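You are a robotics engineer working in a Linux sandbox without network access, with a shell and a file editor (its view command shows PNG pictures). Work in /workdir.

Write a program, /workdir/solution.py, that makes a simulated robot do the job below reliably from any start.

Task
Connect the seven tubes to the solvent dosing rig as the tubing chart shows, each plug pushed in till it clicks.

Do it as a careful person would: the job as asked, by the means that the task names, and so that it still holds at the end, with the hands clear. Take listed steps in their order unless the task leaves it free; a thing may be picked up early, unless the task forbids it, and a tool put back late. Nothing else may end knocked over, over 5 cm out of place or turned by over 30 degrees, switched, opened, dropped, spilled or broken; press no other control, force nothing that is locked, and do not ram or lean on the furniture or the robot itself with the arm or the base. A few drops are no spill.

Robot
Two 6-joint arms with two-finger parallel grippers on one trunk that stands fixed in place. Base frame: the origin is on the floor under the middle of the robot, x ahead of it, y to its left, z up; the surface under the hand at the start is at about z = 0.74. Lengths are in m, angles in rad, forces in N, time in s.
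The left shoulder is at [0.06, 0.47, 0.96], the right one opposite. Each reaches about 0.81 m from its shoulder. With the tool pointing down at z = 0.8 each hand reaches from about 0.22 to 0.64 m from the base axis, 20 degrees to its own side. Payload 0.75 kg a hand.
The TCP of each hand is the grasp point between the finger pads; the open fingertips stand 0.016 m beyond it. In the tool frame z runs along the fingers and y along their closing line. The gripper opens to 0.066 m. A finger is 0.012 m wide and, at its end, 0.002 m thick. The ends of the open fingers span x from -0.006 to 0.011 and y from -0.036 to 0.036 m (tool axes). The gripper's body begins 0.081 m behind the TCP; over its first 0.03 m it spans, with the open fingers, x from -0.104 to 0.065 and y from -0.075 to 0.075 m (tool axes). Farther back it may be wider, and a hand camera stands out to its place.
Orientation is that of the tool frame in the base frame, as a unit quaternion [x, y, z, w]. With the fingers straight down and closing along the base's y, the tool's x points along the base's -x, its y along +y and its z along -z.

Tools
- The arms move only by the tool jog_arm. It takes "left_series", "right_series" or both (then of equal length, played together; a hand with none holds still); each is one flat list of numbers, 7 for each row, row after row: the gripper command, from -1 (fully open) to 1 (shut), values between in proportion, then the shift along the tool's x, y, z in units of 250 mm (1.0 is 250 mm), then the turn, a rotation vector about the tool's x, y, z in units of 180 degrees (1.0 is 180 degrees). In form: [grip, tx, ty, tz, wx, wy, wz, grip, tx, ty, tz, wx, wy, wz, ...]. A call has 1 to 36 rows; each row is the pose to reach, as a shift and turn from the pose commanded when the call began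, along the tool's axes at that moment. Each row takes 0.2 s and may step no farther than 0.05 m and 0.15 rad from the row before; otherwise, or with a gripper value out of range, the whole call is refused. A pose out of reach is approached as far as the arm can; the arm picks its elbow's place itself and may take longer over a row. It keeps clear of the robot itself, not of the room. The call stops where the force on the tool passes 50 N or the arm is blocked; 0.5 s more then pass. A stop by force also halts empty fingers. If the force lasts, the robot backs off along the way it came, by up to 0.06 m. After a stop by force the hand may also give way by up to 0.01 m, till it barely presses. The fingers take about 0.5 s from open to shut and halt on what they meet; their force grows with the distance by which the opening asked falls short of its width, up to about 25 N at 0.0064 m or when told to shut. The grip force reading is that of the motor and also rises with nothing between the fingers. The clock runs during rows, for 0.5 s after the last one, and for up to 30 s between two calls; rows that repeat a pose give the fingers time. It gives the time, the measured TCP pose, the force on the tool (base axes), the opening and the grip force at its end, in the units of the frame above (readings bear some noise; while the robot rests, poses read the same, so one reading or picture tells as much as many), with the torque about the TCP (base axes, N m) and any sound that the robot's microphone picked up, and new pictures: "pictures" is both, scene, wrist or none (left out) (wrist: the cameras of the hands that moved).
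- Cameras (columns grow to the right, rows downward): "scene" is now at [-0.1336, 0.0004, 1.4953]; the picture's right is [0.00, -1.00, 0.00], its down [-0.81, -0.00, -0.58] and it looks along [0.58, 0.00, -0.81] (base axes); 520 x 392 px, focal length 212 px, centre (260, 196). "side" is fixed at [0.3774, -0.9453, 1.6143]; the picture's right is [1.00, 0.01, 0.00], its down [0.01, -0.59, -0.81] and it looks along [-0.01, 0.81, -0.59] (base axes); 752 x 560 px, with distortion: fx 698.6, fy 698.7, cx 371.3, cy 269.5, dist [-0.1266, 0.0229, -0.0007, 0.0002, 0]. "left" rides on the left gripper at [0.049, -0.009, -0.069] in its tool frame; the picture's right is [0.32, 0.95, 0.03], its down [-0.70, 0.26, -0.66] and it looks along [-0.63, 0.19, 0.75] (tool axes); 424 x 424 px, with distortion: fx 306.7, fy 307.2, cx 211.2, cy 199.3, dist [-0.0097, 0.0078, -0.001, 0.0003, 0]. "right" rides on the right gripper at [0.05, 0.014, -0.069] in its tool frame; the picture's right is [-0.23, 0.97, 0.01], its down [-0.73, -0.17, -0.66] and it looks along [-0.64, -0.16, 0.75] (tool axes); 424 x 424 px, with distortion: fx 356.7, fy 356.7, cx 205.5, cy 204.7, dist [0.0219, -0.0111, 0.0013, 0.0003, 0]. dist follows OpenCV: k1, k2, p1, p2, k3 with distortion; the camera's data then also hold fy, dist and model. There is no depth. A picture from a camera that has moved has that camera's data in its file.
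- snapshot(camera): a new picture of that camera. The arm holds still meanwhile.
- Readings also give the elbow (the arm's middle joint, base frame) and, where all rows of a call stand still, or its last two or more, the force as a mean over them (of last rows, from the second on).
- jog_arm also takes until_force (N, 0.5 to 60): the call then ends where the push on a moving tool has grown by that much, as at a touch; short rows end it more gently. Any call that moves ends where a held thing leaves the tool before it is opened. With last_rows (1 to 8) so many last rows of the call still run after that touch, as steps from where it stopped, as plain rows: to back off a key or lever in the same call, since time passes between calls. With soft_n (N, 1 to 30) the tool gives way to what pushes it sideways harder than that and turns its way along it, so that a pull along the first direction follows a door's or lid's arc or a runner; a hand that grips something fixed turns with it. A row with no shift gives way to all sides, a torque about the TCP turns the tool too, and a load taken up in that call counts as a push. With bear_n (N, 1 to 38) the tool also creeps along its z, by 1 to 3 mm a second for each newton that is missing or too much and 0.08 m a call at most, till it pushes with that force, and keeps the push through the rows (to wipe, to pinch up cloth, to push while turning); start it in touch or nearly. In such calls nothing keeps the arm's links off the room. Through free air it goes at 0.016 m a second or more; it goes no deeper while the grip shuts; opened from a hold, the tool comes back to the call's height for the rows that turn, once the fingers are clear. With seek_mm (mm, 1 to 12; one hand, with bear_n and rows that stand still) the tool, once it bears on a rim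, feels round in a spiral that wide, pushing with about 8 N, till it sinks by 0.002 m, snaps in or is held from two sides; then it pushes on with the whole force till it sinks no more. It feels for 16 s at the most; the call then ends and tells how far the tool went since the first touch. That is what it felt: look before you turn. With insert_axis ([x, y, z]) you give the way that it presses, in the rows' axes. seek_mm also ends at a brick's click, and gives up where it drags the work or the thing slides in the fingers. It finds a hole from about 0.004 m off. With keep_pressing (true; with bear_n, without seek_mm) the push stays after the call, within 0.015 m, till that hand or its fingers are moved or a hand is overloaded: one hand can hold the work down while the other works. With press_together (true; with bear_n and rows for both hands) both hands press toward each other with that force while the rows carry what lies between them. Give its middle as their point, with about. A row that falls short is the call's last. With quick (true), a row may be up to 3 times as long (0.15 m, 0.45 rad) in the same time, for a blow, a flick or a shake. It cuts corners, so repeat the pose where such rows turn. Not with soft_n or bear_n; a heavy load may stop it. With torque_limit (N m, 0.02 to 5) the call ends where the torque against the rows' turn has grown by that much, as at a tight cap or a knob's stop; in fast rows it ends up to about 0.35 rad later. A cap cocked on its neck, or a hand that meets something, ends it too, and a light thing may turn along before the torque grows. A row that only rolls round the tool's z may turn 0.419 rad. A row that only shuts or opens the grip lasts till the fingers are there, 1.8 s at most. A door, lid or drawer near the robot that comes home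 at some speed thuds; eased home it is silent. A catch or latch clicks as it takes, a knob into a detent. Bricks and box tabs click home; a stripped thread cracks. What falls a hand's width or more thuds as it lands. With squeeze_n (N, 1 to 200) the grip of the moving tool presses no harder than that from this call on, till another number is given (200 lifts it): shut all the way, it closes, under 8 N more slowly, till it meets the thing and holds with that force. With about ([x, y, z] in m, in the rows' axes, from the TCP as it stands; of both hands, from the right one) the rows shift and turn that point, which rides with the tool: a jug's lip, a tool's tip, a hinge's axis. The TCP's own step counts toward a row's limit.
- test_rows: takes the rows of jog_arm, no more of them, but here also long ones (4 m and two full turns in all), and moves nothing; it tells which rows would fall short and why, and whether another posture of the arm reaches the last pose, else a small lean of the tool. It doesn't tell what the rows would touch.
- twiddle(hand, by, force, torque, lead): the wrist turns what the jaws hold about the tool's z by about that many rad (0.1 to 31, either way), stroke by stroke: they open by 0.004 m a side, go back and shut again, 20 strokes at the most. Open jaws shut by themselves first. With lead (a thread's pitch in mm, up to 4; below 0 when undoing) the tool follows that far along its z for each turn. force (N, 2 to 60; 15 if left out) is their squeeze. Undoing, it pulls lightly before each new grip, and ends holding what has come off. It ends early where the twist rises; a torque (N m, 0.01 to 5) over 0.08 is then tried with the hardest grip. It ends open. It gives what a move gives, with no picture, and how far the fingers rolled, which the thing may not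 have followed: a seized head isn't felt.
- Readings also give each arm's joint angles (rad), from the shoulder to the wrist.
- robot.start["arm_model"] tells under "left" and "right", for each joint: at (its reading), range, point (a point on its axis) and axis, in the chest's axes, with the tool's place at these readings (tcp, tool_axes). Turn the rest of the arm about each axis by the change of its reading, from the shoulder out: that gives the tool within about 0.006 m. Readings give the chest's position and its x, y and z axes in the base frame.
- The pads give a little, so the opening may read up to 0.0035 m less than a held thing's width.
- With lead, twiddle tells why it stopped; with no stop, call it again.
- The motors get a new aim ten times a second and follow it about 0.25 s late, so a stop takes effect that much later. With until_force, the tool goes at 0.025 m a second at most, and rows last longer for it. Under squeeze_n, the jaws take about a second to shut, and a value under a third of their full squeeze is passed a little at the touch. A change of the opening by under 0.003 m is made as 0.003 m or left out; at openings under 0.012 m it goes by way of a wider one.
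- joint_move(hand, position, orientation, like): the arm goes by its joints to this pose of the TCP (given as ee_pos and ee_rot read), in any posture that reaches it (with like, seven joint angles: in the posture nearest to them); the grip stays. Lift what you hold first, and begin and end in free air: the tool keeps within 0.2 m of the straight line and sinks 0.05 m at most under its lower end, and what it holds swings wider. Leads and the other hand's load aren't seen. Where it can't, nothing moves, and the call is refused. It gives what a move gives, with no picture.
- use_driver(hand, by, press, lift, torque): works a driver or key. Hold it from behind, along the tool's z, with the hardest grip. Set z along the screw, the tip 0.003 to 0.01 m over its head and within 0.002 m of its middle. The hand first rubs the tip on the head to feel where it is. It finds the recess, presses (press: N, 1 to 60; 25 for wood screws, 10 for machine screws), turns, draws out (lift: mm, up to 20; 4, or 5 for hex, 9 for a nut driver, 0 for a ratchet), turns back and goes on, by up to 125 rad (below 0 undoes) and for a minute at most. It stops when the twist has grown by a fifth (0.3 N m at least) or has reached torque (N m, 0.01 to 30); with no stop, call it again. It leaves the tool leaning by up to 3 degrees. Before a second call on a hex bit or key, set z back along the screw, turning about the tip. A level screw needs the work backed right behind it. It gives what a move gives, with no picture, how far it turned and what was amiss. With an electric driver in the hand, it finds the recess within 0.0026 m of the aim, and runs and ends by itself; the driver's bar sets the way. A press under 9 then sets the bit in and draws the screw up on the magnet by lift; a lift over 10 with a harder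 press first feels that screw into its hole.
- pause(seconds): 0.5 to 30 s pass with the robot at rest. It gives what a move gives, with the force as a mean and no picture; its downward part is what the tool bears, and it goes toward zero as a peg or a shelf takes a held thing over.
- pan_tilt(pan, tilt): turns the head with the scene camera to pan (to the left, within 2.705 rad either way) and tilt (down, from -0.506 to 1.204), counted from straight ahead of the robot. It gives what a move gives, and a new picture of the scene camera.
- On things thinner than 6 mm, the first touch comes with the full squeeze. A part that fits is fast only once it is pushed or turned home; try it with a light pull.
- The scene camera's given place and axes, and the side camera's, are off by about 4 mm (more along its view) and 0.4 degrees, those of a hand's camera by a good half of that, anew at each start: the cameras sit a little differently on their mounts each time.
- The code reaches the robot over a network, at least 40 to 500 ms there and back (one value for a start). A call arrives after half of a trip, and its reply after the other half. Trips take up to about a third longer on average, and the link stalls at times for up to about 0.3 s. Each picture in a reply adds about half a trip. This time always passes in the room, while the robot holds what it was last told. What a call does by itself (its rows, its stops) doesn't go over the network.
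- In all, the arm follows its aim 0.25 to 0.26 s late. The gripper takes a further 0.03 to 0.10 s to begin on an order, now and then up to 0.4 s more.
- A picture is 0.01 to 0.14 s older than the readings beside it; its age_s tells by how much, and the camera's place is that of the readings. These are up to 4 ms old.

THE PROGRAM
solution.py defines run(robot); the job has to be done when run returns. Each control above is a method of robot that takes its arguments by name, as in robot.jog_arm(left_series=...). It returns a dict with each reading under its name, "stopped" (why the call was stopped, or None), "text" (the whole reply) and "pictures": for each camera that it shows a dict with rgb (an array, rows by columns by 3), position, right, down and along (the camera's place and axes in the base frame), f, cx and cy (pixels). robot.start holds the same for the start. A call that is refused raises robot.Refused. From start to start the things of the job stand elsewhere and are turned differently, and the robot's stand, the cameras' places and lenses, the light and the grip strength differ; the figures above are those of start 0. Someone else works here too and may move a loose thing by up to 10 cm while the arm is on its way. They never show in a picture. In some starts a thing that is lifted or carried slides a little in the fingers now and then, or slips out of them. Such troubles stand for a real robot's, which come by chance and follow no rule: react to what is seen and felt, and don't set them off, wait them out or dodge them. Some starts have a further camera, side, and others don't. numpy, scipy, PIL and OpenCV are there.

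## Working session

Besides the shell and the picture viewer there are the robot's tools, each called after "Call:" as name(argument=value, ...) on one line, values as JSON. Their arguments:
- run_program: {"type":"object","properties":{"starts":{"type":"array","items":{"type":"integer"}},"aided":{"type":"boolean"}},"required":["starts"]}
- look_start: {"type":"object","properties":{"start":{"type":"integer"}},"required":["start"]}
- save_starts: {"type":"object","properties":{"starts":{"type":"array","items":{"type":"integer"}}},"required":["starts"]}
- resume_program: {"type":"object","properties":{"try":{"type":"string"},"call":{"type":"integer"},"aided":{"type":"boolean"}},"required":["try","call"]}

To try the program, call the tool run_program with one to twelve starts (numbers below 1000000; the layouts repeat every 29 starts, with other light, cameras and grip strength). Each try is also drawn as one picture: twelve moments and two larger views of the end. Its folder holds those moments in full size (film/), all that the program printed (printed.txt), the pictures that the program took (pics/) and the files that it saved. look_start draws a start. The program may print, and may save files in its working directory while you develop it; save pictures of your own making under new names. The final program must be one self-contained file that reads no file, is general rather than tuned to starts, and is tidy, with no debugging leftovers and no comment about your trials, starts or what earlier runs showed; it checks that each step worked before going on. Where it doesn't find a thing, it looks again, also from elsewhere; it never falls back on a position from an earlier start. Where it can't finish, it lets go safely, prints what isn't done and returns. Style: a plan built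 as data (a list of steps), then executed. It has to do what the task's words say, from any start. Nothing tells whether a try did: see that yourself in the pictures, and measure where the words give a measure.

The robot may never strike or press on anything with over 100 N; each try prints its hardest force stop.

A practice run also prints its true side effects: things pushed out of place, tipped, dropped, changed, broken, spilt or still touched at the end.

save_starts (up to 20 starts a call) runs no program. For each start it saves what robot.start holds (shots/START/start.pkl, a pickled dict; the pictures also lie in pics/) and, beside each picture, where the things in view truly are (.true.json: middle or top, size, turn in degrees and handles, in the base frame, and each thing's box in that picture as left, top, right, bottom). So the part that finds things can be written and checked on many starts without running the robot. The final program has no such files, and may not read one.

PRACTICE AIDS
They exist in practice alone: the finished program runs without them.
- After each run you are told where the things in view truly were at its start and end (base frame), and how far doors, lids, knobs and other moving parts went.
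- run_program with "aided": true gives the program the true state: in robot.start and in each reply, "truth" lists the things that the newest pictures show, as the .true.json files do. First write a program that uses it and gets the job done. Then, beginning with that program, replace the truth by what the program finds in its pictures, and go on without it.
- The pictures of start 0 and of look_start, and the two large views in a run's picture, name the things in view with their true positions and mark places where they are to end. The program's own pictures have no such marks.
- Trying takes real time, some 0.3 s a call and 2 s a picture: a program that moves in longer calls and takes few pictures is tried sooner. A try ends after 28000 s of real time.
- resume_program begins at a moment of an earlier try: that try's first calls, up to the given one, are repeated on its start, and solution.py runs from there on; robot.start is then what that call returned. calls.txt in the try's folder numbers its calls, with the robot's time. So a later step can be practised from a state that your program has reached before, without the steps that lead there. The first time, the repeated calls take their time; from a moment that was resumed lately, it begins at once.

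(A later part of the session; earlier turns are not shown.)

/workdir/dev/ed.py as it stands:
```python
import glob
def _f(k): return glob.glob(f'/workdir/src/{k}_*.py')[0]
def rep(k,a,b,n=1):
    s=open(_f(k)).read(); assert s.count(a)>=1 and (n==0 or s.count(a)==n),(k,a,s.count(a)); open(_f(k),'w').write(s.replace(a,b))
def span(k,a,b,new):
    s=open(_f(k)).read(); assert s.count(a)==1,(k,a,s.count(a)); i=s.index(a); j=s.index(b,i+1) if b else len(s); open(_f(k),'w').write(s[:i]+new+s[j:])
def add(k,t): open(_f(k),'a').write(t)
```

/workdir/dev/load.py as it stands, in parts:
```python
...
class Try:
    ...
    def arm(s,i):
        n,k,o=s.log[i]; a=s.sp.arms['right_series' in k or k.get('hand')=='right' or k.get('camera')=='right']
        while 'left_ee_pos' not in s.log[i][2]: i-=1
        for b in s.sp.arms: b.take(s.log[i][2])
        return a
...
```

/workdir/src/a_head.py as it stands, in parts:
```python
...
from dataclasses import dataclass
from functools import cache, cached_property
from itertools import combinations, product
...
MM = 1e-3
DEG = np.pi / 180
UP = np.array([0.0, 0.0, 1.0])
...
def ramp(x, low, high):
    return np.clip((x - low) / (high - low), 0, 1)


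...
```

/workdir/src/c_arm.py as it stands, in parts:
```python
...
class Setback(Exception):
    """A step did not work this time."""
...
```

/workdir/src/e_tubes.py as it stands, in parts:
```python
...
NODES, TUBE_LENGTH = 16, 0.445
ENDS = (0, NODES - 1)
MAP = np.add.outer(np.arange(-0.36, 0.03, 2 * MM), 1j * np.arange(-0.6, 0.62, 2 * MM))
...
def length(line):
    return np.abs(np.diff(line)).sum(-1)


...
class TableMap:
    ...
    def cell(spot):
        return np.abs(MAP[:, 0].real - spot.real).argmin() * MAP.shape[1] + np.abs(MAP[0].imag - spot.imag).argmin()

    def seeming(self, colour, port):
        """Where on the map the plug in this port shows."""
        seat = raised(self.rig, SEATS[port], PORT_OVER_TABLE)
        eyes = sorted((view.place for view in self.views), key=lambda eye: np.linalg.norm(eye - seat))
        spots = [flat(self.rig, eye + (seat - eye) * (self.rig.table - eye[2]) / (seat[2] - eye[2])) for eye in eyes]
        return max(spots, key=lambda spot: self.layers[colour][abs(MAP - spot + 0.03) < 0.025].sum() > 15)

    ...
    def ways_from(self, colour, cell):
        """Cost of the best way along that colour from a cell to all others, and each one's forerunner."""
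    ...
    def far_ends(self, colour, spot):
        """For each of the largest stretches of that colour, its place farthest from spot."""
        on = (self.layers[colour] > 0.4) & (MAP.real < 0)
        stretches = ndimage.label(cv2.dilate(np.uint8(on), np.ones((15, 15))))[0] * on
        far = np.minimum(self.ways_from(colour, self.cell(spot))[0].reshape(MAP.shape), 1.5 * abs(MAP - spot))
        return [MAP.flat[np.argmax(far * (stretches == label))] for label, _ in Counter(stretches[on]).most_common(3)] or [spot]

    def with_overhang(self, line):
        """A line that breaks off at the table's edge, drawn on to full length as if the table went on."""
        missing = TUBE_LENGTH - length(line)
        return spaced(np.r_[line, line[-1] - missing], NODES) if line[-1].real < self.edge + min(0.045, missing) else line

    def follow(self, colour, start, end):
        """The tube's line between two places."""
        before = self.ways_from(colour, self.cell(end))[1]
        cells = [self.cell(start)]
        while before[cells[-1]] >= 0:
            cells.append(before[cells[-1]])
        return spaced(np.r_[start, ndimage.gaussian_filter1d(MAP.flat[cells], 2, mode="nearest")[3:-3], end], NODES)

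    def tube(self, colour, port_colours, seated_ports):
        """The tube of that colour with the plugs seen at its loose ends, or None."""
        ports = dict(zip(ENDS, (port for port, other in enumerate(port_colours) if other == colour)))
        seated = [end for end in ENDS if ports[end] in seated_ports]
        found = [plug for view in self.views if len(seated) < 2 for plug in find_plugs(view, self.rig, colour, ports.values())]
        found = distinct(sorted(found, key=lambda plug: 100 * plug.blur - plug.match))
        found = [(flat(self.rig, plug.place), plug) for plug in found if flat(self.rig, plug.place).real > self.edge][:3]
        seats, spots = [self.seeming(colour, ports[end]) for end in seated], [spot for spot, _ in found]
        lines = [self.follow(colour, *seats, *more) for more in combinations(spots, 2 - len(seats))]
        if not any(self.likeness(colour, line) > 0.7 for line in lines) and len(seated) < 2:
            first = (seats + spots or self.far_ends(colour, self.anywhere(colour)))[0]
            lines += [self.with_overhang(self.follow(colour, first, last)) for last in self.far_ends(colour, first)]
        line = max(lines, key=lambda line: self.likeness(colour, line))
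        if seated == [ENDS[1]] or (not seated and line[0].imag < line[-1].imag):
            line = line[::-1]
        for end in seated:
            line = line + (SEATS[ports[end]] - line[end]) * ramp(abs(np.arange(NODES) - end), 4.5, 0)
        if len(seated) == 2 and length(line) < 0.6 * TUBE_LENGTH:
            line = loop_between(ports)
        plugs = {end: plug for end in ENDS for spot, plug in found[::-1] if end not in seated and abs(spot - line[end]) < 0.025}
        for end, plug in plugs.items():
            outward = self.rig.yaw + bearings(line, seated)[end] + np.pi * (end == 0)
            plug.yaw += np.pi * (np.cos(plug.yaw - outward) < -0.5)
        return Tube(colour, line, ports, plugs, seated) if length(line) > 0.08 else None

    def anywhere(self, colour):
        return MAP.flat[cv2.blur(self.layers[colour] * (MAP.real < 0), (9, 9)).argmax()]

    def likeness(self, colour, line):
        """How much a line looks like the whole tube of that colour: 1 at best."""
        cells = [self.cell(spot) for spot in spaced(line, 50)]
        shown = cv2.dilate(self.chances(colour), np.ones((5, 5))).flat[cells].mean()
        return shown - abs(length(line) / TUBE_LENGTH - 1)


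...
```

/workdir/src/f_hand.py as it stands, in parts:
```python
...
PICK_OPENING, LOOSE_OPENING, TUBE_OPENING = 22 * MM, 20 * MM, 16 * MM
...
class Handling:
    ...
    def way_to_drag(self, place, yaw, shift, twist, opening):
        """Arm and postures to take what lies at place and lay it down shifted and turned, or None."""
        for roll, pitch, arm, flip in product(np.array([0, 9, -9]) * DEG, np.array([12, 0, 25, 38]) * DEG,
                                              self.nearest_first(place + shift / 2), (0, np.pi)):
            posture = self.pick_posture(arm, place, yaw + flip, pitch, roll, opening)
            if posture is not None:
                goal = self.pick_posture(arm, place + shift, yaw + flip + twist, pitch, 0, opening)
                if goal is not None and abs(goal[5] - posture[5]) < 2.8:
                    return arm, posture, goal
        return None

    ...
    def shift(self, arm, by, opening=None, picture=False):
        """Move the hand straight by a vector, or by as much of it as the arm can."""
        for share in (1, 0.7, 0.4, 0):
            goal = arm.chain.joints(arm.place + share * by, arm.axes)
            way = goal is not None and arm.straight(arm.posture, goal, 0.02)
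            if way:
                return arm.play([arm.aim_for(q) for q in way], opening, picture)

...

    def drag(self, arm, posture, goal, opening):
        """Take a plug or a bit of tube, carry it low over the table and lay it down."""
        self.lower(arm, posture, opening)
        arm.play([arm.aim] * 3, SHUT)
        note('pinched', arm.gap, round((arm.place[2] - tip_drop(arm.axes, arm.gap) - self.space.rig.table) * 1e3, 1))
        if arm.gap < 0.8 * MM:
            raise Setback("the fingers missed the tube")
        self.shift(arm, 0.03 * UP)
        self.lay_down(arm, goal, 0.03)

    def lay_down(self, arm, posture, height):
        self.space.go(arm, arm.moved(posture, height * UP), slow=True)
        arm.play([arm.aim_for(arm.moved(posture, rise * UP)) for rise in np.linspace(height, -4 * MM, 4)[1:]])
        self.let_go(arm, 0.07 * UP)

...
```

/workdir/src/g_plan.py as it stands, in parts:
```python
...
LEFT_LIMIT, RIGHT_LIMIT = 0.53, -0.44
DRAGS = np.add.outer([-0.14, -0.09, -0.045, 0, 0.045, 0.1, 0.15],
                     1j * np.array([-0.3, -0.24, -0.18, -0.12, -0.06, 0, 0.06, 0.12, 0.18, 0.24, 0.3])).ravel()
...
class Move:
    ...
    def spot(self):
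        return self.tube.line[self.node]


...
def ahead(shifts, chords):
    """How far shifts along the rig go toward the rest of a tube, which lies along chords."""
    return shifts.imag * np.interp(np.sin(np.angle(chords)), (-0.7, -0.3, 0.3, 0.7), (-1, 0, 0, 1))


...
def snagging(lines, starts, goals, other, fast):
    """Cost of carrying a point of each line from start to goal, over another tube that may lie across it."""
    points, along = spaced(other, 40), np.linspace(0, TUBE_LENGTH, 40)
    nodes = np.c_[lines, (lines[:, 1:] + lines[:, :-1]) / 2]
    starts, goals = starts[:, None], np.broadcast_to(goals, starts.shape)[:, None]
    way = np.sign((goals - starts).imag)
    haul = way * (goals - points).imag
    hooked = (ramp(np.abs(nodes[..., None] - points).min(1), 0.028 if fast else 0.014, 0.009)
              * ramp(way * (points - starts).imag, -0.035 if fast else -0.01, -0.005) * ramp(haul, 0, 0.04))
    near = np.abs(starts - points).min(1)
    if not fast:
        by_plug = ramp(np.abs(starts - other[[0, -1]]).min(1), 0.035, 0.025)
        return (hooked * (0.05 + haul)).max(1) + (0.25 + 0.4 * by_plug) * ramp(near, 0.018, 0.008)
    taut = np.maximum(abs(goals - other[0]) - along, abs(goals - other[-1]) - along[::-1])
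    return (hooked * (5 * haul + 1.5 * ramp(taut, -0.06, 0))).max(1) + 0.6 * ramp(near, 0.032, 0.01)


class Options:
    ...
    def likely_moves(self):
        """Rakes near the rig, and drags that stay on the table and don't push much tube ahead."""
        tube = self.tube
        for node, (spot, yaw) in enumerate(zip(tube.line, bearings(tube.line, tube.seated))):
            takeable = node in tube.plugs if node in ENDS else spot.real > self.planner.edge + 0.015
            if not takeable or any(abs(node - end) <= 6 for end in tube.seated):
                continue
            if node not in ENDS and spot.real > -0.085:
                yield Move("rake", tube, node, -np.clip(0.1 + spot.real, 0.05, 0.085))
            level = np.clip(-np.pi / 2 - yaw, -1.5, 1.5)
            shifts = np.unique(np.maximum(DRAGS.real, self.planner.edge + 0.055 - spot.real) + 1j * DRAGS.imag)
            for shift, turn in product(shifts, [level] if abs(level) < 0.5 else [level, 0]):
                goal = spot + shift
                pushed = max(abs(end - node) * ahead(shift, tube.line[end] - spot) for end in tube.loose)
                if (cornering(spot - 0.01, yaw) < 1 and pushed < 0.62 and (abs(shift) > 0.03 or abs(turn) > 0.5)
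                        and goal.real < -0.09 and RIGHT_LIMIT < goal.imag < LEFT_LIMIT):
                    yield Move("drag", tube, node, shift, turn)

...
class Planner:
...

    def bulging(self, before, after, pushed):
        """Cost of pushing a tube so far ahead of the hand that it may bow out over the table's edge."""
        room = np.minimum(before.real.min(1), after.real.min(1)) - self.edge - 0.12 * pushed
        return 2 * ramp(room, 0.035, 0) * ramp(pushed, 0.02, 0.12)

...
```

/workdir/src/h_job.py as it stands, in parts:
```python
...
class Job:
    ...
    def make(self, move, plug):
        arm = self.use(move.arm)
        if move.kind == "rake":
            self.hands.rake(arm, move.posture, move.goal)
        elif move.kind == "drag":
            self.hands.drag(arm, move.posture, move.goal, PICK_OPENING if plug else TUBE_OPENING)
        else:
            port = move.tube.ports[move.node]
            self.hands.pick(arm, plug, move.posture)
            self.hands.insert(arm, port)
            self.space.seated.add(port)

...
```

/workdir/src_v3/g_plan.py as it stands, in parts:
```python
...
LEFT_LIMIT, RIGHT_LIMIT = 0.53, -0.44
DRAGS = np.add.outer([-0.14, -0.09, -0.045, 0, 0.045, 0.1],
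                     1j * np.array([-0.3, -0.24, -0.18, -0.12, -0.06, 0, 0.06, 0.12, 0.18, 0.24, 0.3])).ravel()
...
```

View /workdir/v/a.png

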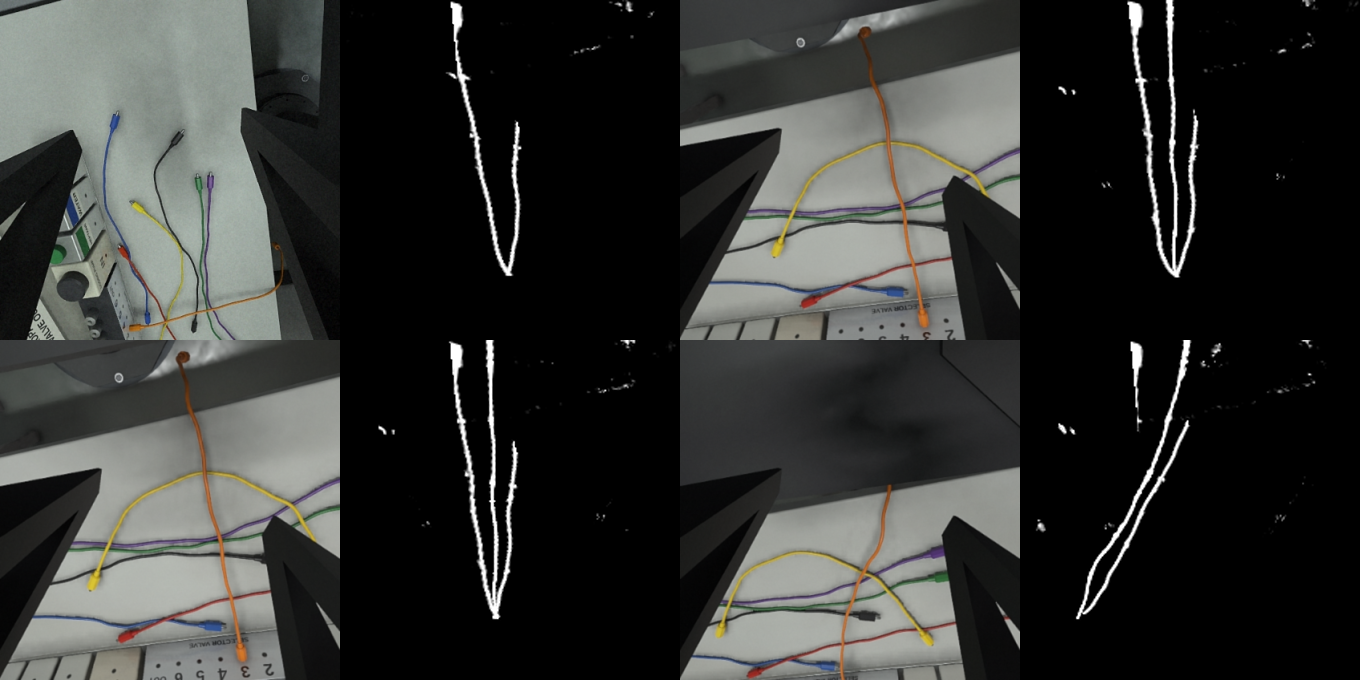

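```bash
cd /workdir; cat > /tmp/ed5.py <<'E'
exec(open('/workdir/dev/ed.py').read())
rep('e','''        far = np.minimum(self.ways_from(colour, self.cell(spot))[0].reshape(MAP.shape), 1.5 * abs(MAP - spot))
''','''        far = abs(MAP - spot)
        far += 0.5 * np.minimum(self.ways_from(colour, self.cell(spot))[0].reshape(MAP.shape), 1.5 * far)
''')
rep('e','for view in self.views), key=lambda eye','for view in self.views[:2]), key=lambda eye')
rep('e','''        return shown - abs(length(line) / TUBE_LENGTH - 1)''','''        hairpin = ramp(abs(line[3:] - line[:-3]).min() / (length(line) + MM), 0.09, 0.06)
        return shown - abs(length(line) / TUBE_LENGTH - 1) - 0.3 * hairpin''')
span('e','        if not any(self.likeness','        if seated == [ENDS[1]]','''        scores = [self.likeness(colour, line) for line in lines]
        if max(scores, default=0) < 0.85 and len(seated) < 2:
            first = (seats + spots or self.far_ends(colour, self.anywhere(colour)))[0]
            for last in self.far_ends(colour, first):
                lines.append(self.with_overhang(self.follow(colour, first, last)))
                scores.append(self.likeness(colour, lines[-1]) - 0.12)
        line = lines[np.argmax(scores)]
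''')
rep('g','''        """Rakes near the rig, and drags that stay on the table and don't push much tube ahead."""
        tube = self.tube
''','''        """Rakes near the rig, and drags that stay on the table and don't push much tube ahead.

        An end that hangs over the edge has to come up in one go, or it slides back.
        """
        tube, edge, hanging = self.tube, self.planner.edge, self.planner.hanging(self.tube)
''')
rep('g','''else spot.real > self.planner.edge + 0.015''','''else 0.015 < spot.real - edge < (0.09 if hanging else 1)''')
rep('g','''DRAGS.real, self.planner.edge + 0.055 - spot.real)''','''DRAGS.real, 0.15 if hanging else edge + 0.055 - spot.real)''')
rep('g','''    def bulging(self''','''    def hanging(self, tube):
        return any(tube.line[end].real < self.edge - 0.02 for end in tube.loose)

    def bulging(self''')
rep('g','[-0.14, -0.09, -0.045, 0, 0.045, 0.1, 0.15]','[-0.14, -0.09, -0.045, 0, 0.045, 0.1]')
rep('f','''    def drag(self, arm, posture, goal, opening):
        """Take a plug or a bit of tube, carry it low over the table and lay it down."""''','''    def drag(self, arm, posture, goal, opening, height):
        """Take a plug or a bit of tube, carry it over the table and lay it down.

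        A pinched tube is too thin to be felt; the next look tells whether it came along.
        """''')
rep('f','''        if arm.gap < 0.8 * MM:
            raise Setback("the fingers missed the tube")
        self.shift(arm, 0.03 * UP)
        self.lay_down(arm, goal, 0.03)''','''        if opening == PICK_OPENING and arm.gap < 0.8 * MM:
            raise Setback("the fingers missed the plug")
        self.shift(arm, height * UP)
        self.lay_down(arm, goal, height)''')
rep('f','np.linspace(height, -4 * MM, 4)[1:]','np.linspace(height, -4 * MM, 3 + int(height / 0.025))[1:]')
rep('h','''move.goal, PICK_OPENING if plug else TUBE_OPENING)''','''move.goal, PICK_OPENING if plug else TUBE_OPENING,
                            0.1 if self.planner.hanging(move.tube) else 0.03)''')
rep('f','np.array([0, 9, -9]) * DEG, np.array([12','np.array([0, 9, -9, 18, -18, 26, -26]) * DEG, np.array([12')
rep('g','''    hooked = (ramp(np.abs(nodes[..., None] - points).min(1), 0.028''','''    gaps = reduce(np.minimum, (abs(node[:, None] - points) for node in nodes.T))
    hooked = (ramp(gaps, 0.028''')
rep('a','import cache, cached_property','import cache, cached_property, reduce')
E
python3 /tmp/ed5.py; /usr/bin/time -f %MkB python3 dev/replan.py 3 014_start5 344 014_start7 45 74 85 197 013_start6 380 2>&1 || python3 dev/replan.py 3 014_start5 344 014_start7 45 74 85 197 013_start6 380; cp v/a.png v/b.png; python3 dev/top.py 4 2.8 014_start2 24 105-283 014_start16 24 317-475
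```

```text
bash: line 316: /usr/bin/time: No such file or directory
    plan ora*0:0.38
014_start5 344 red46 ora46 yel44 gre46 blu46 pur46 bla44 -0.316 ('drag', 'orange', 0, np.complex128(0.05+0.06j), 'left')
    plan ora0:1.71 red*15:0.76 yel*0:1.40 bla*!15:0.92 blu*0:1.31 pur15:0.11 gre*0:0.36
014_start7 45 red47 ora46 yel47 gre46 blu46 pur46 bla47 -0.318 ('drag', 'yellow', 8, np.complex128(-0.14+0.06j), 'left')
    plan ora*0:2.37 blu*0:0.40 pur15:0.10 red*15:0.53 gre*0:0.36 yel*0:0.49 bla*15:0.95
014_start7 74 red47 ora42? yel47 gre46 blu47 pur46 bla47 -0.318 ('drag', 'orange', 5, np.complex128(0.15-0.12j), 'left')
    plan ora*0:1.67 blu*0:0.40 red*15:0.53 pur15:0.10 gre*0:0.36 yel*0:0.49 bla*15:0.98
014_start7 85 red47 ora42? yel47 gre46 blu47 pur46 bla47 -0.318 ('drag', 'orange', 5, np.complex128(0.15-0.18j), 'left')
    plan ora*0:0.57 red*15:0.53 blu*0:0.41 pur15:0.07 gre*0:0.36 yel*0:0.49 bla*15:0.94
014_start7 197 red46 ora41? yel47 gre46 blu47 pur46 bla47 -0.318 ('drag', 'orange', 3, np.complex128(0.15+0.12j), 'left')
    plan ora*0:2.20
013_start6 380 red47 ora42? yel44 gre46 blu46 pur46 bla45 -0.32 ('drag', 'orange', 5, np.complex128(0.15+0j), 'left')
```

View /workdir/v/b.png

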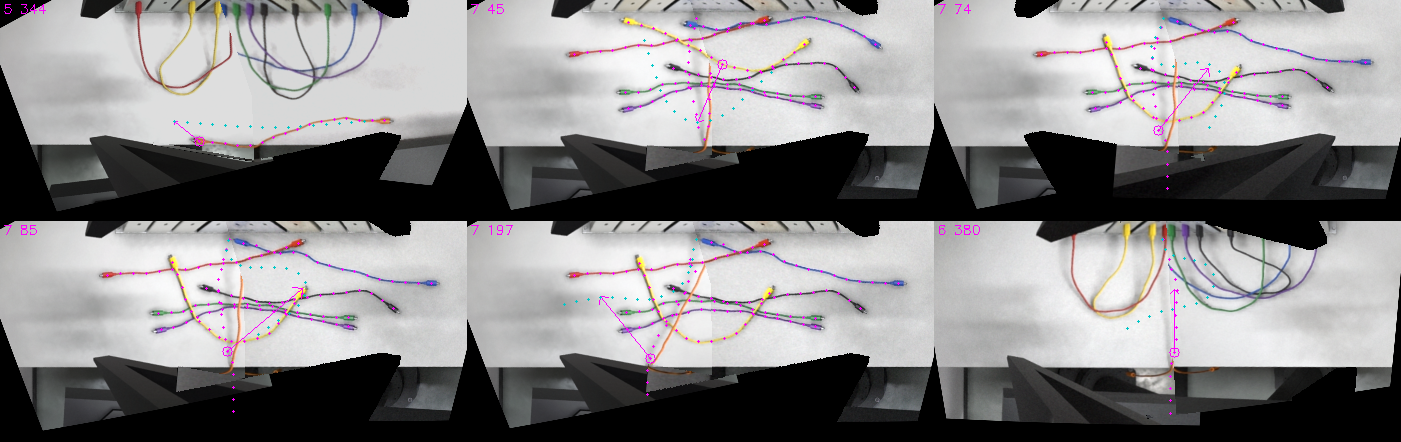

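View /workdir/v/a.png

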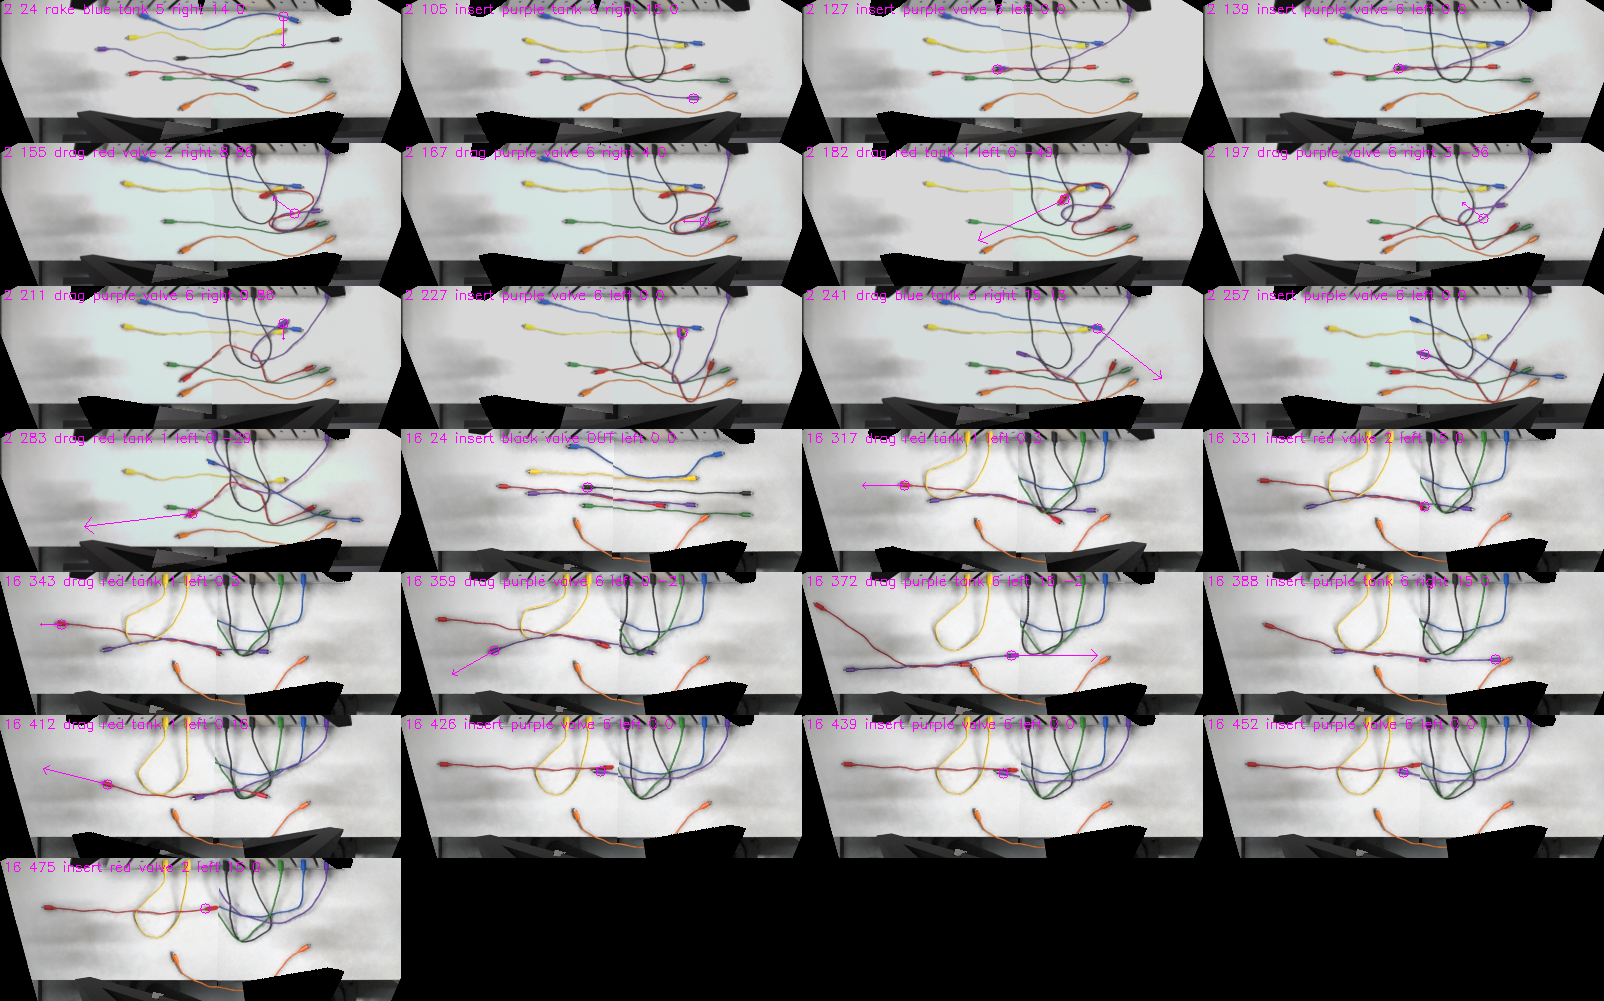

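```bash
cd /workdir && wc -l src/*.py && cat dev/build.sh && cat dev/tail.py && ls runs | tail -20 && free -m
```

```text
  179 src/a_head.py
  121 src/b_rig.py
  328 src/c_arm.py
  231 src/d_see.py
  237 src/e_tubes.py
  292 src/f_hand.py
  255 src/g_plan.py
  282 src/h_job.py
 1925 total
cd /workdir; cat src/*.py > solution.py; echo "$1" >> solution.py; cat dev/tail.py >> solution.py; python3 -c "import ast;ast.parse(open('solution.py').read())"


# ==== DEV ====
import pickle as _pk, time as _tm, traceback as _tb
np.set_printoptions(precision=4, suppress=True, linewidth=200)
_OUT = open('out.txt', 'w'); _LOG = []; _NOTES = []
def note(*a, **k):
    print(f"[{len(_LOG)-1} {_LOG[-1][2].get('clock', '') if _LOG else ''}]", *a, file=_OUT, flush=True)
    if k: _NOTES.append((len(_LOG)-1, a[0], _pk.loads(_pk.dumps(k))))
class _Proxy:
    def __init__(s, r):
        s._r = r; s.start = r.start; s.Refused = r.Refused; s._keep('start', {}, r.start)
    def _keep(s, n, k, o):
        _LOG.append((n, k, {**o, 'pictures': {c: {a: b for a, b in p.items() if a != 'rgb'} for c, p in (o.get('pictures') or {}).items()}}))
        if o.get('stopped') or o.get('heard'): note('   !!', n, o.get('stopped') or '', o.get('heard') or '')
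    def __getattr__(s, n):
        def f(**k):
            try: o = getattr(s._r, n)(**k)
            except s.Refused as e: note('REFUSED', n, e); raise
            s._keep(n, k, o); return o
        return f
_run = run
def run(robot):
    try: _run(_Proxy(robot))
    except Exception: note(_tb.format_exc()); print(_tb.format_exc()[-600:])
    finally:
        note('cpu', _tm.process_time(), __import__('resource').getrusage(0).ru_maxrss); _pk.dump((_LOG, _NOTES), open('log.pkl', 'wb'))
013_start23
013_start26
013_start27
013_start3
013_start4
013_start6
013_start7
013_start9
014_start0
014_start10
014_start11
014_start13
014_start14
014_start16
014_start17
014_start2
014_start5
014_start6
014_start7
014_start8
               total        used        free      shared  buff/cache   available
Mem:            3983         330        3483          13         398        3653
Swap:              0           0           0
```

```bash
cd /workdir && cat src/g_plan.py
```

```text
# ------------------------------------------------------------------- planning
# A plug that is lifted out from under a connected tube hooks it and pulls it taut.
# So the order of the tubes is planned, and some are first drawn out of the way.
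# Costs are in rough units of trouble: 1 is a move that will probably go wrong.

LEFT_LIMIT, RIGHT_LIMIT = 0.53, -0.44
DRAGS = np.add.outer([-0.14, -0.09, -0.045, 0, 0.045, 0.1],
                     1j * np.array([-0.3, -0.24, -0.18, -0.12, -0.06, 0, 0.06, 0.12, 0.18, 0.24, 0.3])).ravel()
DRAG_COST, EARLY_COST, OUT_OF_REACH = 0.25, 0.25, 12.0


@dataclass
class Move:
    """Insert the plug at a node of a tube, or drag or rake that node by a shift and a turn."""
    kind: str
    tube: Tube
    node: int
    shift: complex = 0
    turn: float = 0
    arm: Arm = None
    posture: np.ndarray = None
    goal: np.ndarray = None

    @property
    def spot(self):
        return self.tube.line[self.node]


@dataclass
class Step:
    """A tube's turn in the plan: which option and end it begins with, and whether its drag can't wait till then."""
    tube: Tube
    cost: float
    option: int
    end: int
    early: bool


def ahead(shifts, chords):
    """How far shifts along the rig go toward the rest of a tube, which lies along chords."""
    return shifts.imag * np.interp(np.sin(np.angle(chords)), (-0.7, -0.3, 0.3, 0.7), (-1, 0, 0, 1))


def cornering(spots, yaws):
    """Whether the hand would meet the rig if it took what lies there: 0 to 1."""
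    return ramp(abs(spots - 1j * np.clip(spots.imag, -0.38, 0.38)) - 0.045 * abs(np.sin(yaws)), 0.045, 0.02)


def snagging(lines, starts, goals, other, fast):
    """Cost of carrying a point of each line from start to goal, over another tube that may lie across it."""
    points, along = spaced(other, 40), np.linspace(0, TUBE_LENGTH, 40)
    nodes = np.c_[lines, (lines[:, 1:] + lines[:, :-1]) / 2]
    starts, goals = starts[:, None], np.broadcast_to(goals, starts.shape)[:, None]
    way = np.sign((goals - starts).imag)
    haul = way * (goals - points).imag
    gaps = reduce(np.minimum, (abs(node[:, None] - points) for node in nodes.T))
    hooked = (ramp(gaps, 0.028 if fast else 0.014, 0.009)
              * ramp(way * (points - starts).imag, -0.035 if fast else -0.01, -0.005) * ramp(haul, 0, 0.04))
    near = np.abs(starts - points).min(1)
    if not fast:
        by_plug = ramp(np.abs(starts - other[[0, -1]]).min(1), 0.035, 0.025)
        return (hooked * (0.05 + haul)).max(1) + (0.25 + 0.4 * by_plug) * ramp(near, 0.018, 0.008)
    taut = np.maximum(abs(goals - other[0]) - along, abs(goals - other[-1]) - along[::-1])
    return (hooked * (5 * haul + 1.5 * ramp(taut, -0.06, 0))).max(1) + 0.6 * ramp(near, 0.032, 0.01)


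class Options:
    """The ways to deal with one tube: as it lies (the first), or after a drag or a rake; from either end."""

    def __init__(self, planner, tube):
        self.planner, self.tube = planner, tube
        self.moves, self.own, self.among = [], None, None
        self.in_way, self.early = {}, np.zeros(1)
        self.weigh([Move("insert", tube, 0)], tube.line[None], np.zeros(1))

    def likely_moves(self):
        """Rakes near the rig, and drags that stay on the table and don't push much tube ahead.

        An end that hangs over the edge has to come up in one go, or it slides back.
        """
        tube, edge, hanging = self.tube, self.planner.edge, self.planner.hanging(self.tube)
        for node, (spot, yaw) in enumerate(zip(tube.line, bearings(tube.line, tube.seated))):
            takeable = node in tube.plugs if node in ENDS else 0.015 < spot.real - edge < (0.09 if hanging else 1)
            if not takeable or any(abs(node - end) <= 6 for end in tube.seated):
                continue
            if node not in ENDS and spot.real > -0.085:
                yield Move("rake", tube, node, -np.clip(0.1 + spot.real, 0.05, 0.085))
            level = np.clip(-np.pi / 2 - yaw, -1.5, 1.5)
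            shifts = np.unique(np.maximum(DRAGS.real, 0.15 if hanging else edge + 0.055 - spot.real) + 1j * DRAGS.imag)
            for shift, turn in product(shifts, [level] if abs(level) < 0.5 else [level, 0]):
                goal = spot + shift
                pushed = max(abs(end - node) * ahead(shift, tube.line[end] - spot) for end in tube.loose)
                if (cornering(spot - 0.01, yaw) < 1 and pushed < 0.62 and (abs(shift) > 0.03 or abs(turn) > 0.5)
                        and goal.real < -0.09 and RIGHT_LIMIT < goal.imag < LEFT_LIMIT):
                    yield Move("drag", tube, node, shift, turn)

    def add_drags(self):
        tube, planner, moves = self.tube, self.planner, list(self.likely_moves())
        if not moves:
            return
        nodes, shifts, turns = (np.array([getattr(move, name) for move in moves]) for name in ("node", "shift", "turn"))
        spots, before = tube.line[nodes], np.tile(tube.line, (len(moves), 1))
        lines = drawn(before, nodes, spots + shifts, turns, tube.seated)
        inner = np.min([abs(nodes - end) for end in tube.loose], axis=0)
        efforts = (DRAG_COST + 0.1 * planner.drags[tube.colour] + 0.3 * abs(shifts) + 0.6 * abs(shifts.real) + 0.05 * np.minimum(inner, 5)
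                   + 4 * abs(lines[np.arange(len(moves)), nodes] - spots - shifts) + planner.misgiving(tube, spots))
        pinch = np.array([0.2 if move.kind == "rake" else 0.4 if move.node in ENDS else 1.2 for move in moves])
        early = np.full(len(moves), EARLY_COST)
        for other in planner.others(tube):
            now = pinch * (1 + len(other.seated)) * ramp(distance_to(other.line, spots), 0.02, 0.009)
            now += snagging(before, spots, spots + shifts, other.line, False)
            then = (0.6 + 2 * pinch) * ramp(distance_to(other.loop, spots), 0.035, 0.012)
            then += snagging(before, spots, spots + shifts, other.loop, True)
            self.in_way[other] = np.c_[[0, 0], [now, then]]
            early += now if other.loose else then
            early += sum(0.5 * ramp(abs(lines - other.line[end]).min(1), 0.035, 0.018) for end in other.loose)
        self.early = np.r_[0, early]
        for end in tube.loose:
            pushed = ahead(shifts, tube.line[end] - spots) * abs(nodes - end) / (NODES - 1)
            efforts += planner.bulging(before, lines, 2 * pushed)
        for end in tube.seated:
            slack = abs(nodes - end) * TUBE_LENGTH / (NODES - 1) - abs(spots + shifts - tube.line[end])
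            efforts += 5 * ramp(slack, 0.04, 0.01) + ramp(slack / abs(nodes - end), 0.012, 0.018) * (inner > 0)
        self.weigh(self.moves[:1] + moves, np.r_[[tube.line], lines], np.r_[0, efforts])

    def weigh(self, moves, lines, efforts):
        """Costs by option and first end: its own, and those due to each other tube while loose and once connected."""
        tube, planner = self.tube, self.planner
        self.moves = moves
        self.own = np.repeat(efforts[:, None], len(tube.loose), axis=1)
        self.among = {other: np.zeros((2, *self.own.shape)) for other in planner.others(tube)}
        for column, first in enumerate(tube.loose):
            steps = [(lines, first, tube.seated)]
            if not tube.seated:
                turns = -bearings(lines, [])[:, first] - np.pi * (first == 0)
                after = drawn(lines, np.full(len(lines), first), SEATS[tube.ports[first]], turns, release=False)
                steps.append((after, NODES - 1 - first, [first]))
                carried = SEATS[tube.ports[first]] - lines[:, first]
                pushed = ahead(carried, lines[:, NODES - 1 - first] - lines[:, first])
                self.own[:, column] += 0.3 * abs(carried) + planner.bulging(lines, after, pushed)
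            for state, end, seated in steps:
                cost = planner.awkwardness(tube, state, end, seated)
                if end == first:
                    cost[0] = 0.1 * cost[0] + planner.misgiving(tube, state[0, end]) + OUT_OF_REACH * (not planner.insertion(tube, end))
                self.own[:, column] += cost
                for other, costs in self.among.items():
                    for fast, line in enumerate((other.line, other.loop)):
                        costs[fast, :, column] += snagging(state, state[:, end], SEATS[tube.ports[end]] - 0.03, line, fast)

    def best(self, waiting):
        """The best step for this tube while the tubes in waiting are still loose."""
        late = sum(costs[int(other not in waiting)] for other, costs in self.in_way.items())
        costs = self.own + sum(costs[int(other not in waiting)] for other, costs in self.among.items())
        costs = costs + np.minimum(self.early, late)[:, None]
        option, column = np.unravel_index(costs.argmin(), costs.shape)
        return Step(self.tube, costs[option, column], option, self.tube.loose[column], (self.early < late)[option])


class Planner:
    def __init__(self, hands):
        self.hands = hands
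        self.tubes, self.edge = [], None
        self.drags = Counter()
        self.tried = []

    def others(self, tube):
        return [other for other in self.tubes if other is not tube]

    def remember(self, move):
        self.tried.append((move.tube.colour, move.spot))
        self.drags[move.tube.colour] += move.kind != "insert"

    def misgiving(self, tube, spots):
        """Cost of trying again where this tube has been tried and still lies."""
        return sum(0.5 * ramp(abs(spots - spot), 0.018, 0.008) for colour, spot in self.tried if colour == tube.colour)

    def hanging(self, tube):
        return any(tube.line[end].real < self.edge - 0.02 for end in tube.loose)

    def bulging(self, before, after, pushed):
        """Cost of pushing a tube so far ahead of the hand that it may bow out over the table's edge."""
        room = np.minimum(before.real.min(1), after.real.min(1)) - self.edge - 0.12 * pushed
        return 2 * ramp(room, 0.035, 0) * ramp(pushed, 0.02, 0.12)

    def awkwardness(self, tube, lines, end, seated):
        """Cost of taking the plug at this end of each line, for its place and heading alone."""
        spots, yaws = lines[:, end], bearings(lines, seated)[:, end] + np.pi * (end == 0)
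        cells = np.round([spots.real / 0.02, spots.imag / 0.03, yaws / 0.3]).T
        handy = np.array([self.handy(tube.ports[end], *cell) for cell in cells])
        return (np.maximum(cornering(spots, yaws), ~handy) + ramp(abs(yaws), 125 * DEG, 170 * DEG)
                + 0.3 * ramp(spots.real - self.edge, 0.04, 0.015)
                + np.interp(lines.real.min(1) - self.edge, (-0.3, -0.005, 0.008), (8, 2, 0))
                + np.interp(np.maximum(spots.imag - LEFT_LIMIT, RIGHT_LIMIT - spots.imag), (0, 0.05, 0.3), (0, 1, 12)))

    @cache
    def handy(self, port, x, y, yaw):
        """Whether a plug that lies in this cell can go straight into the port."""
        rig = self.hands.space.rig
        return bool(self.hands.way_to_insert(raised(rig, complex(0.02 * x, 0.03 * y), 0), rig.yaw + 0.3 * yaw, port))

    def insertion(self, tube, end):
        return end in tube.plugs and self.work_out(Move("insert", tube, end))

    def work_out(self, move, place=None, yaw=None):
        """The move with an arm and its postures, or None; place and yaw give its node as seen from near."""
        rig, tube, plug = self.hands.space.rig, move.tube, move.tube.plugs.get(move.node)
        if place is None:
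            place = plug.place if plug else raised(rig, move.spot, 2 * MM)
            yaw = plug.yaw if plug else rig.yaw + bearings(tube.line, [])[move.node]
        shift = rig.axes @ (move.shift.real, move.shift.imag, 0) * rig.scale
        if move.kind == "insert":
            way = self.hands.way_to_insert(place, yaw, tube.ports[move.node], move.arm)
        elif move.kind == "drag":
            way = self.hands.way_to_drag(place, yaw, shift, move.turn, PICK_OPENING if plug else TUBE_OPENING)
        else:
            way = self.hands.way_to_rake(place, shift)
        return way and Move(move.kind, tube, move.node, move.shift, move.turn, *way)

    def next_move(self, tubes, edge):
        self.tubes, self.edge = tubes, edge
        options = {tube: Options(self, tube) for tube in tubes if tube.loose}
        if any(step.cost > DRAG_COST + 0.1 for step in self.best_order(options)):
            for choices in options.values():
                choices.add_drags()
        while options:
            steps = self.best_order(options)
            step = max(steps, key=lambda step: step.early or (step.option > 0 and step.cost > 1))
            choices = options[step.tube]
            move = self.work_out(choices.moves[step.option]) if step.option else self.insertion(step.tube, step.end)
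            if move:
                note('plan', ' '.join(f"{s.tube.colour[:3]}{'*' * bool(s.option)}{'!' * bool(s.early)}{s.end}:{s.cost:.2f}" for s in steps))
                return move
            if step.option:
                choices.own[step.option] = np.inf
            else:
                del options[step.tube]
        return None

    def best_order(self, options):
        """The cheapest order of steps; it pays to go on with a tube that is half done or was just moved."""
        latest = self.tried[-1][0] if self.tried else None

        @cache
        def rest(waiting):
            orders = []
            for tube in (tube for tube in options if tube in waiting):
                later = waiting - {tube}
                step, (cost, steps) = options[tube].best(later), rest(later)
                delay = sum(0.3 * len(other.seated) + 0.03 * (other.colour == latest) for other in later)
                orders.append((cost + step.cost + delay, [step, *steps]))
            return min(orders, key=lambda order: order[0], default=(0, []))

        return rest(frozenset(options))[1]
```

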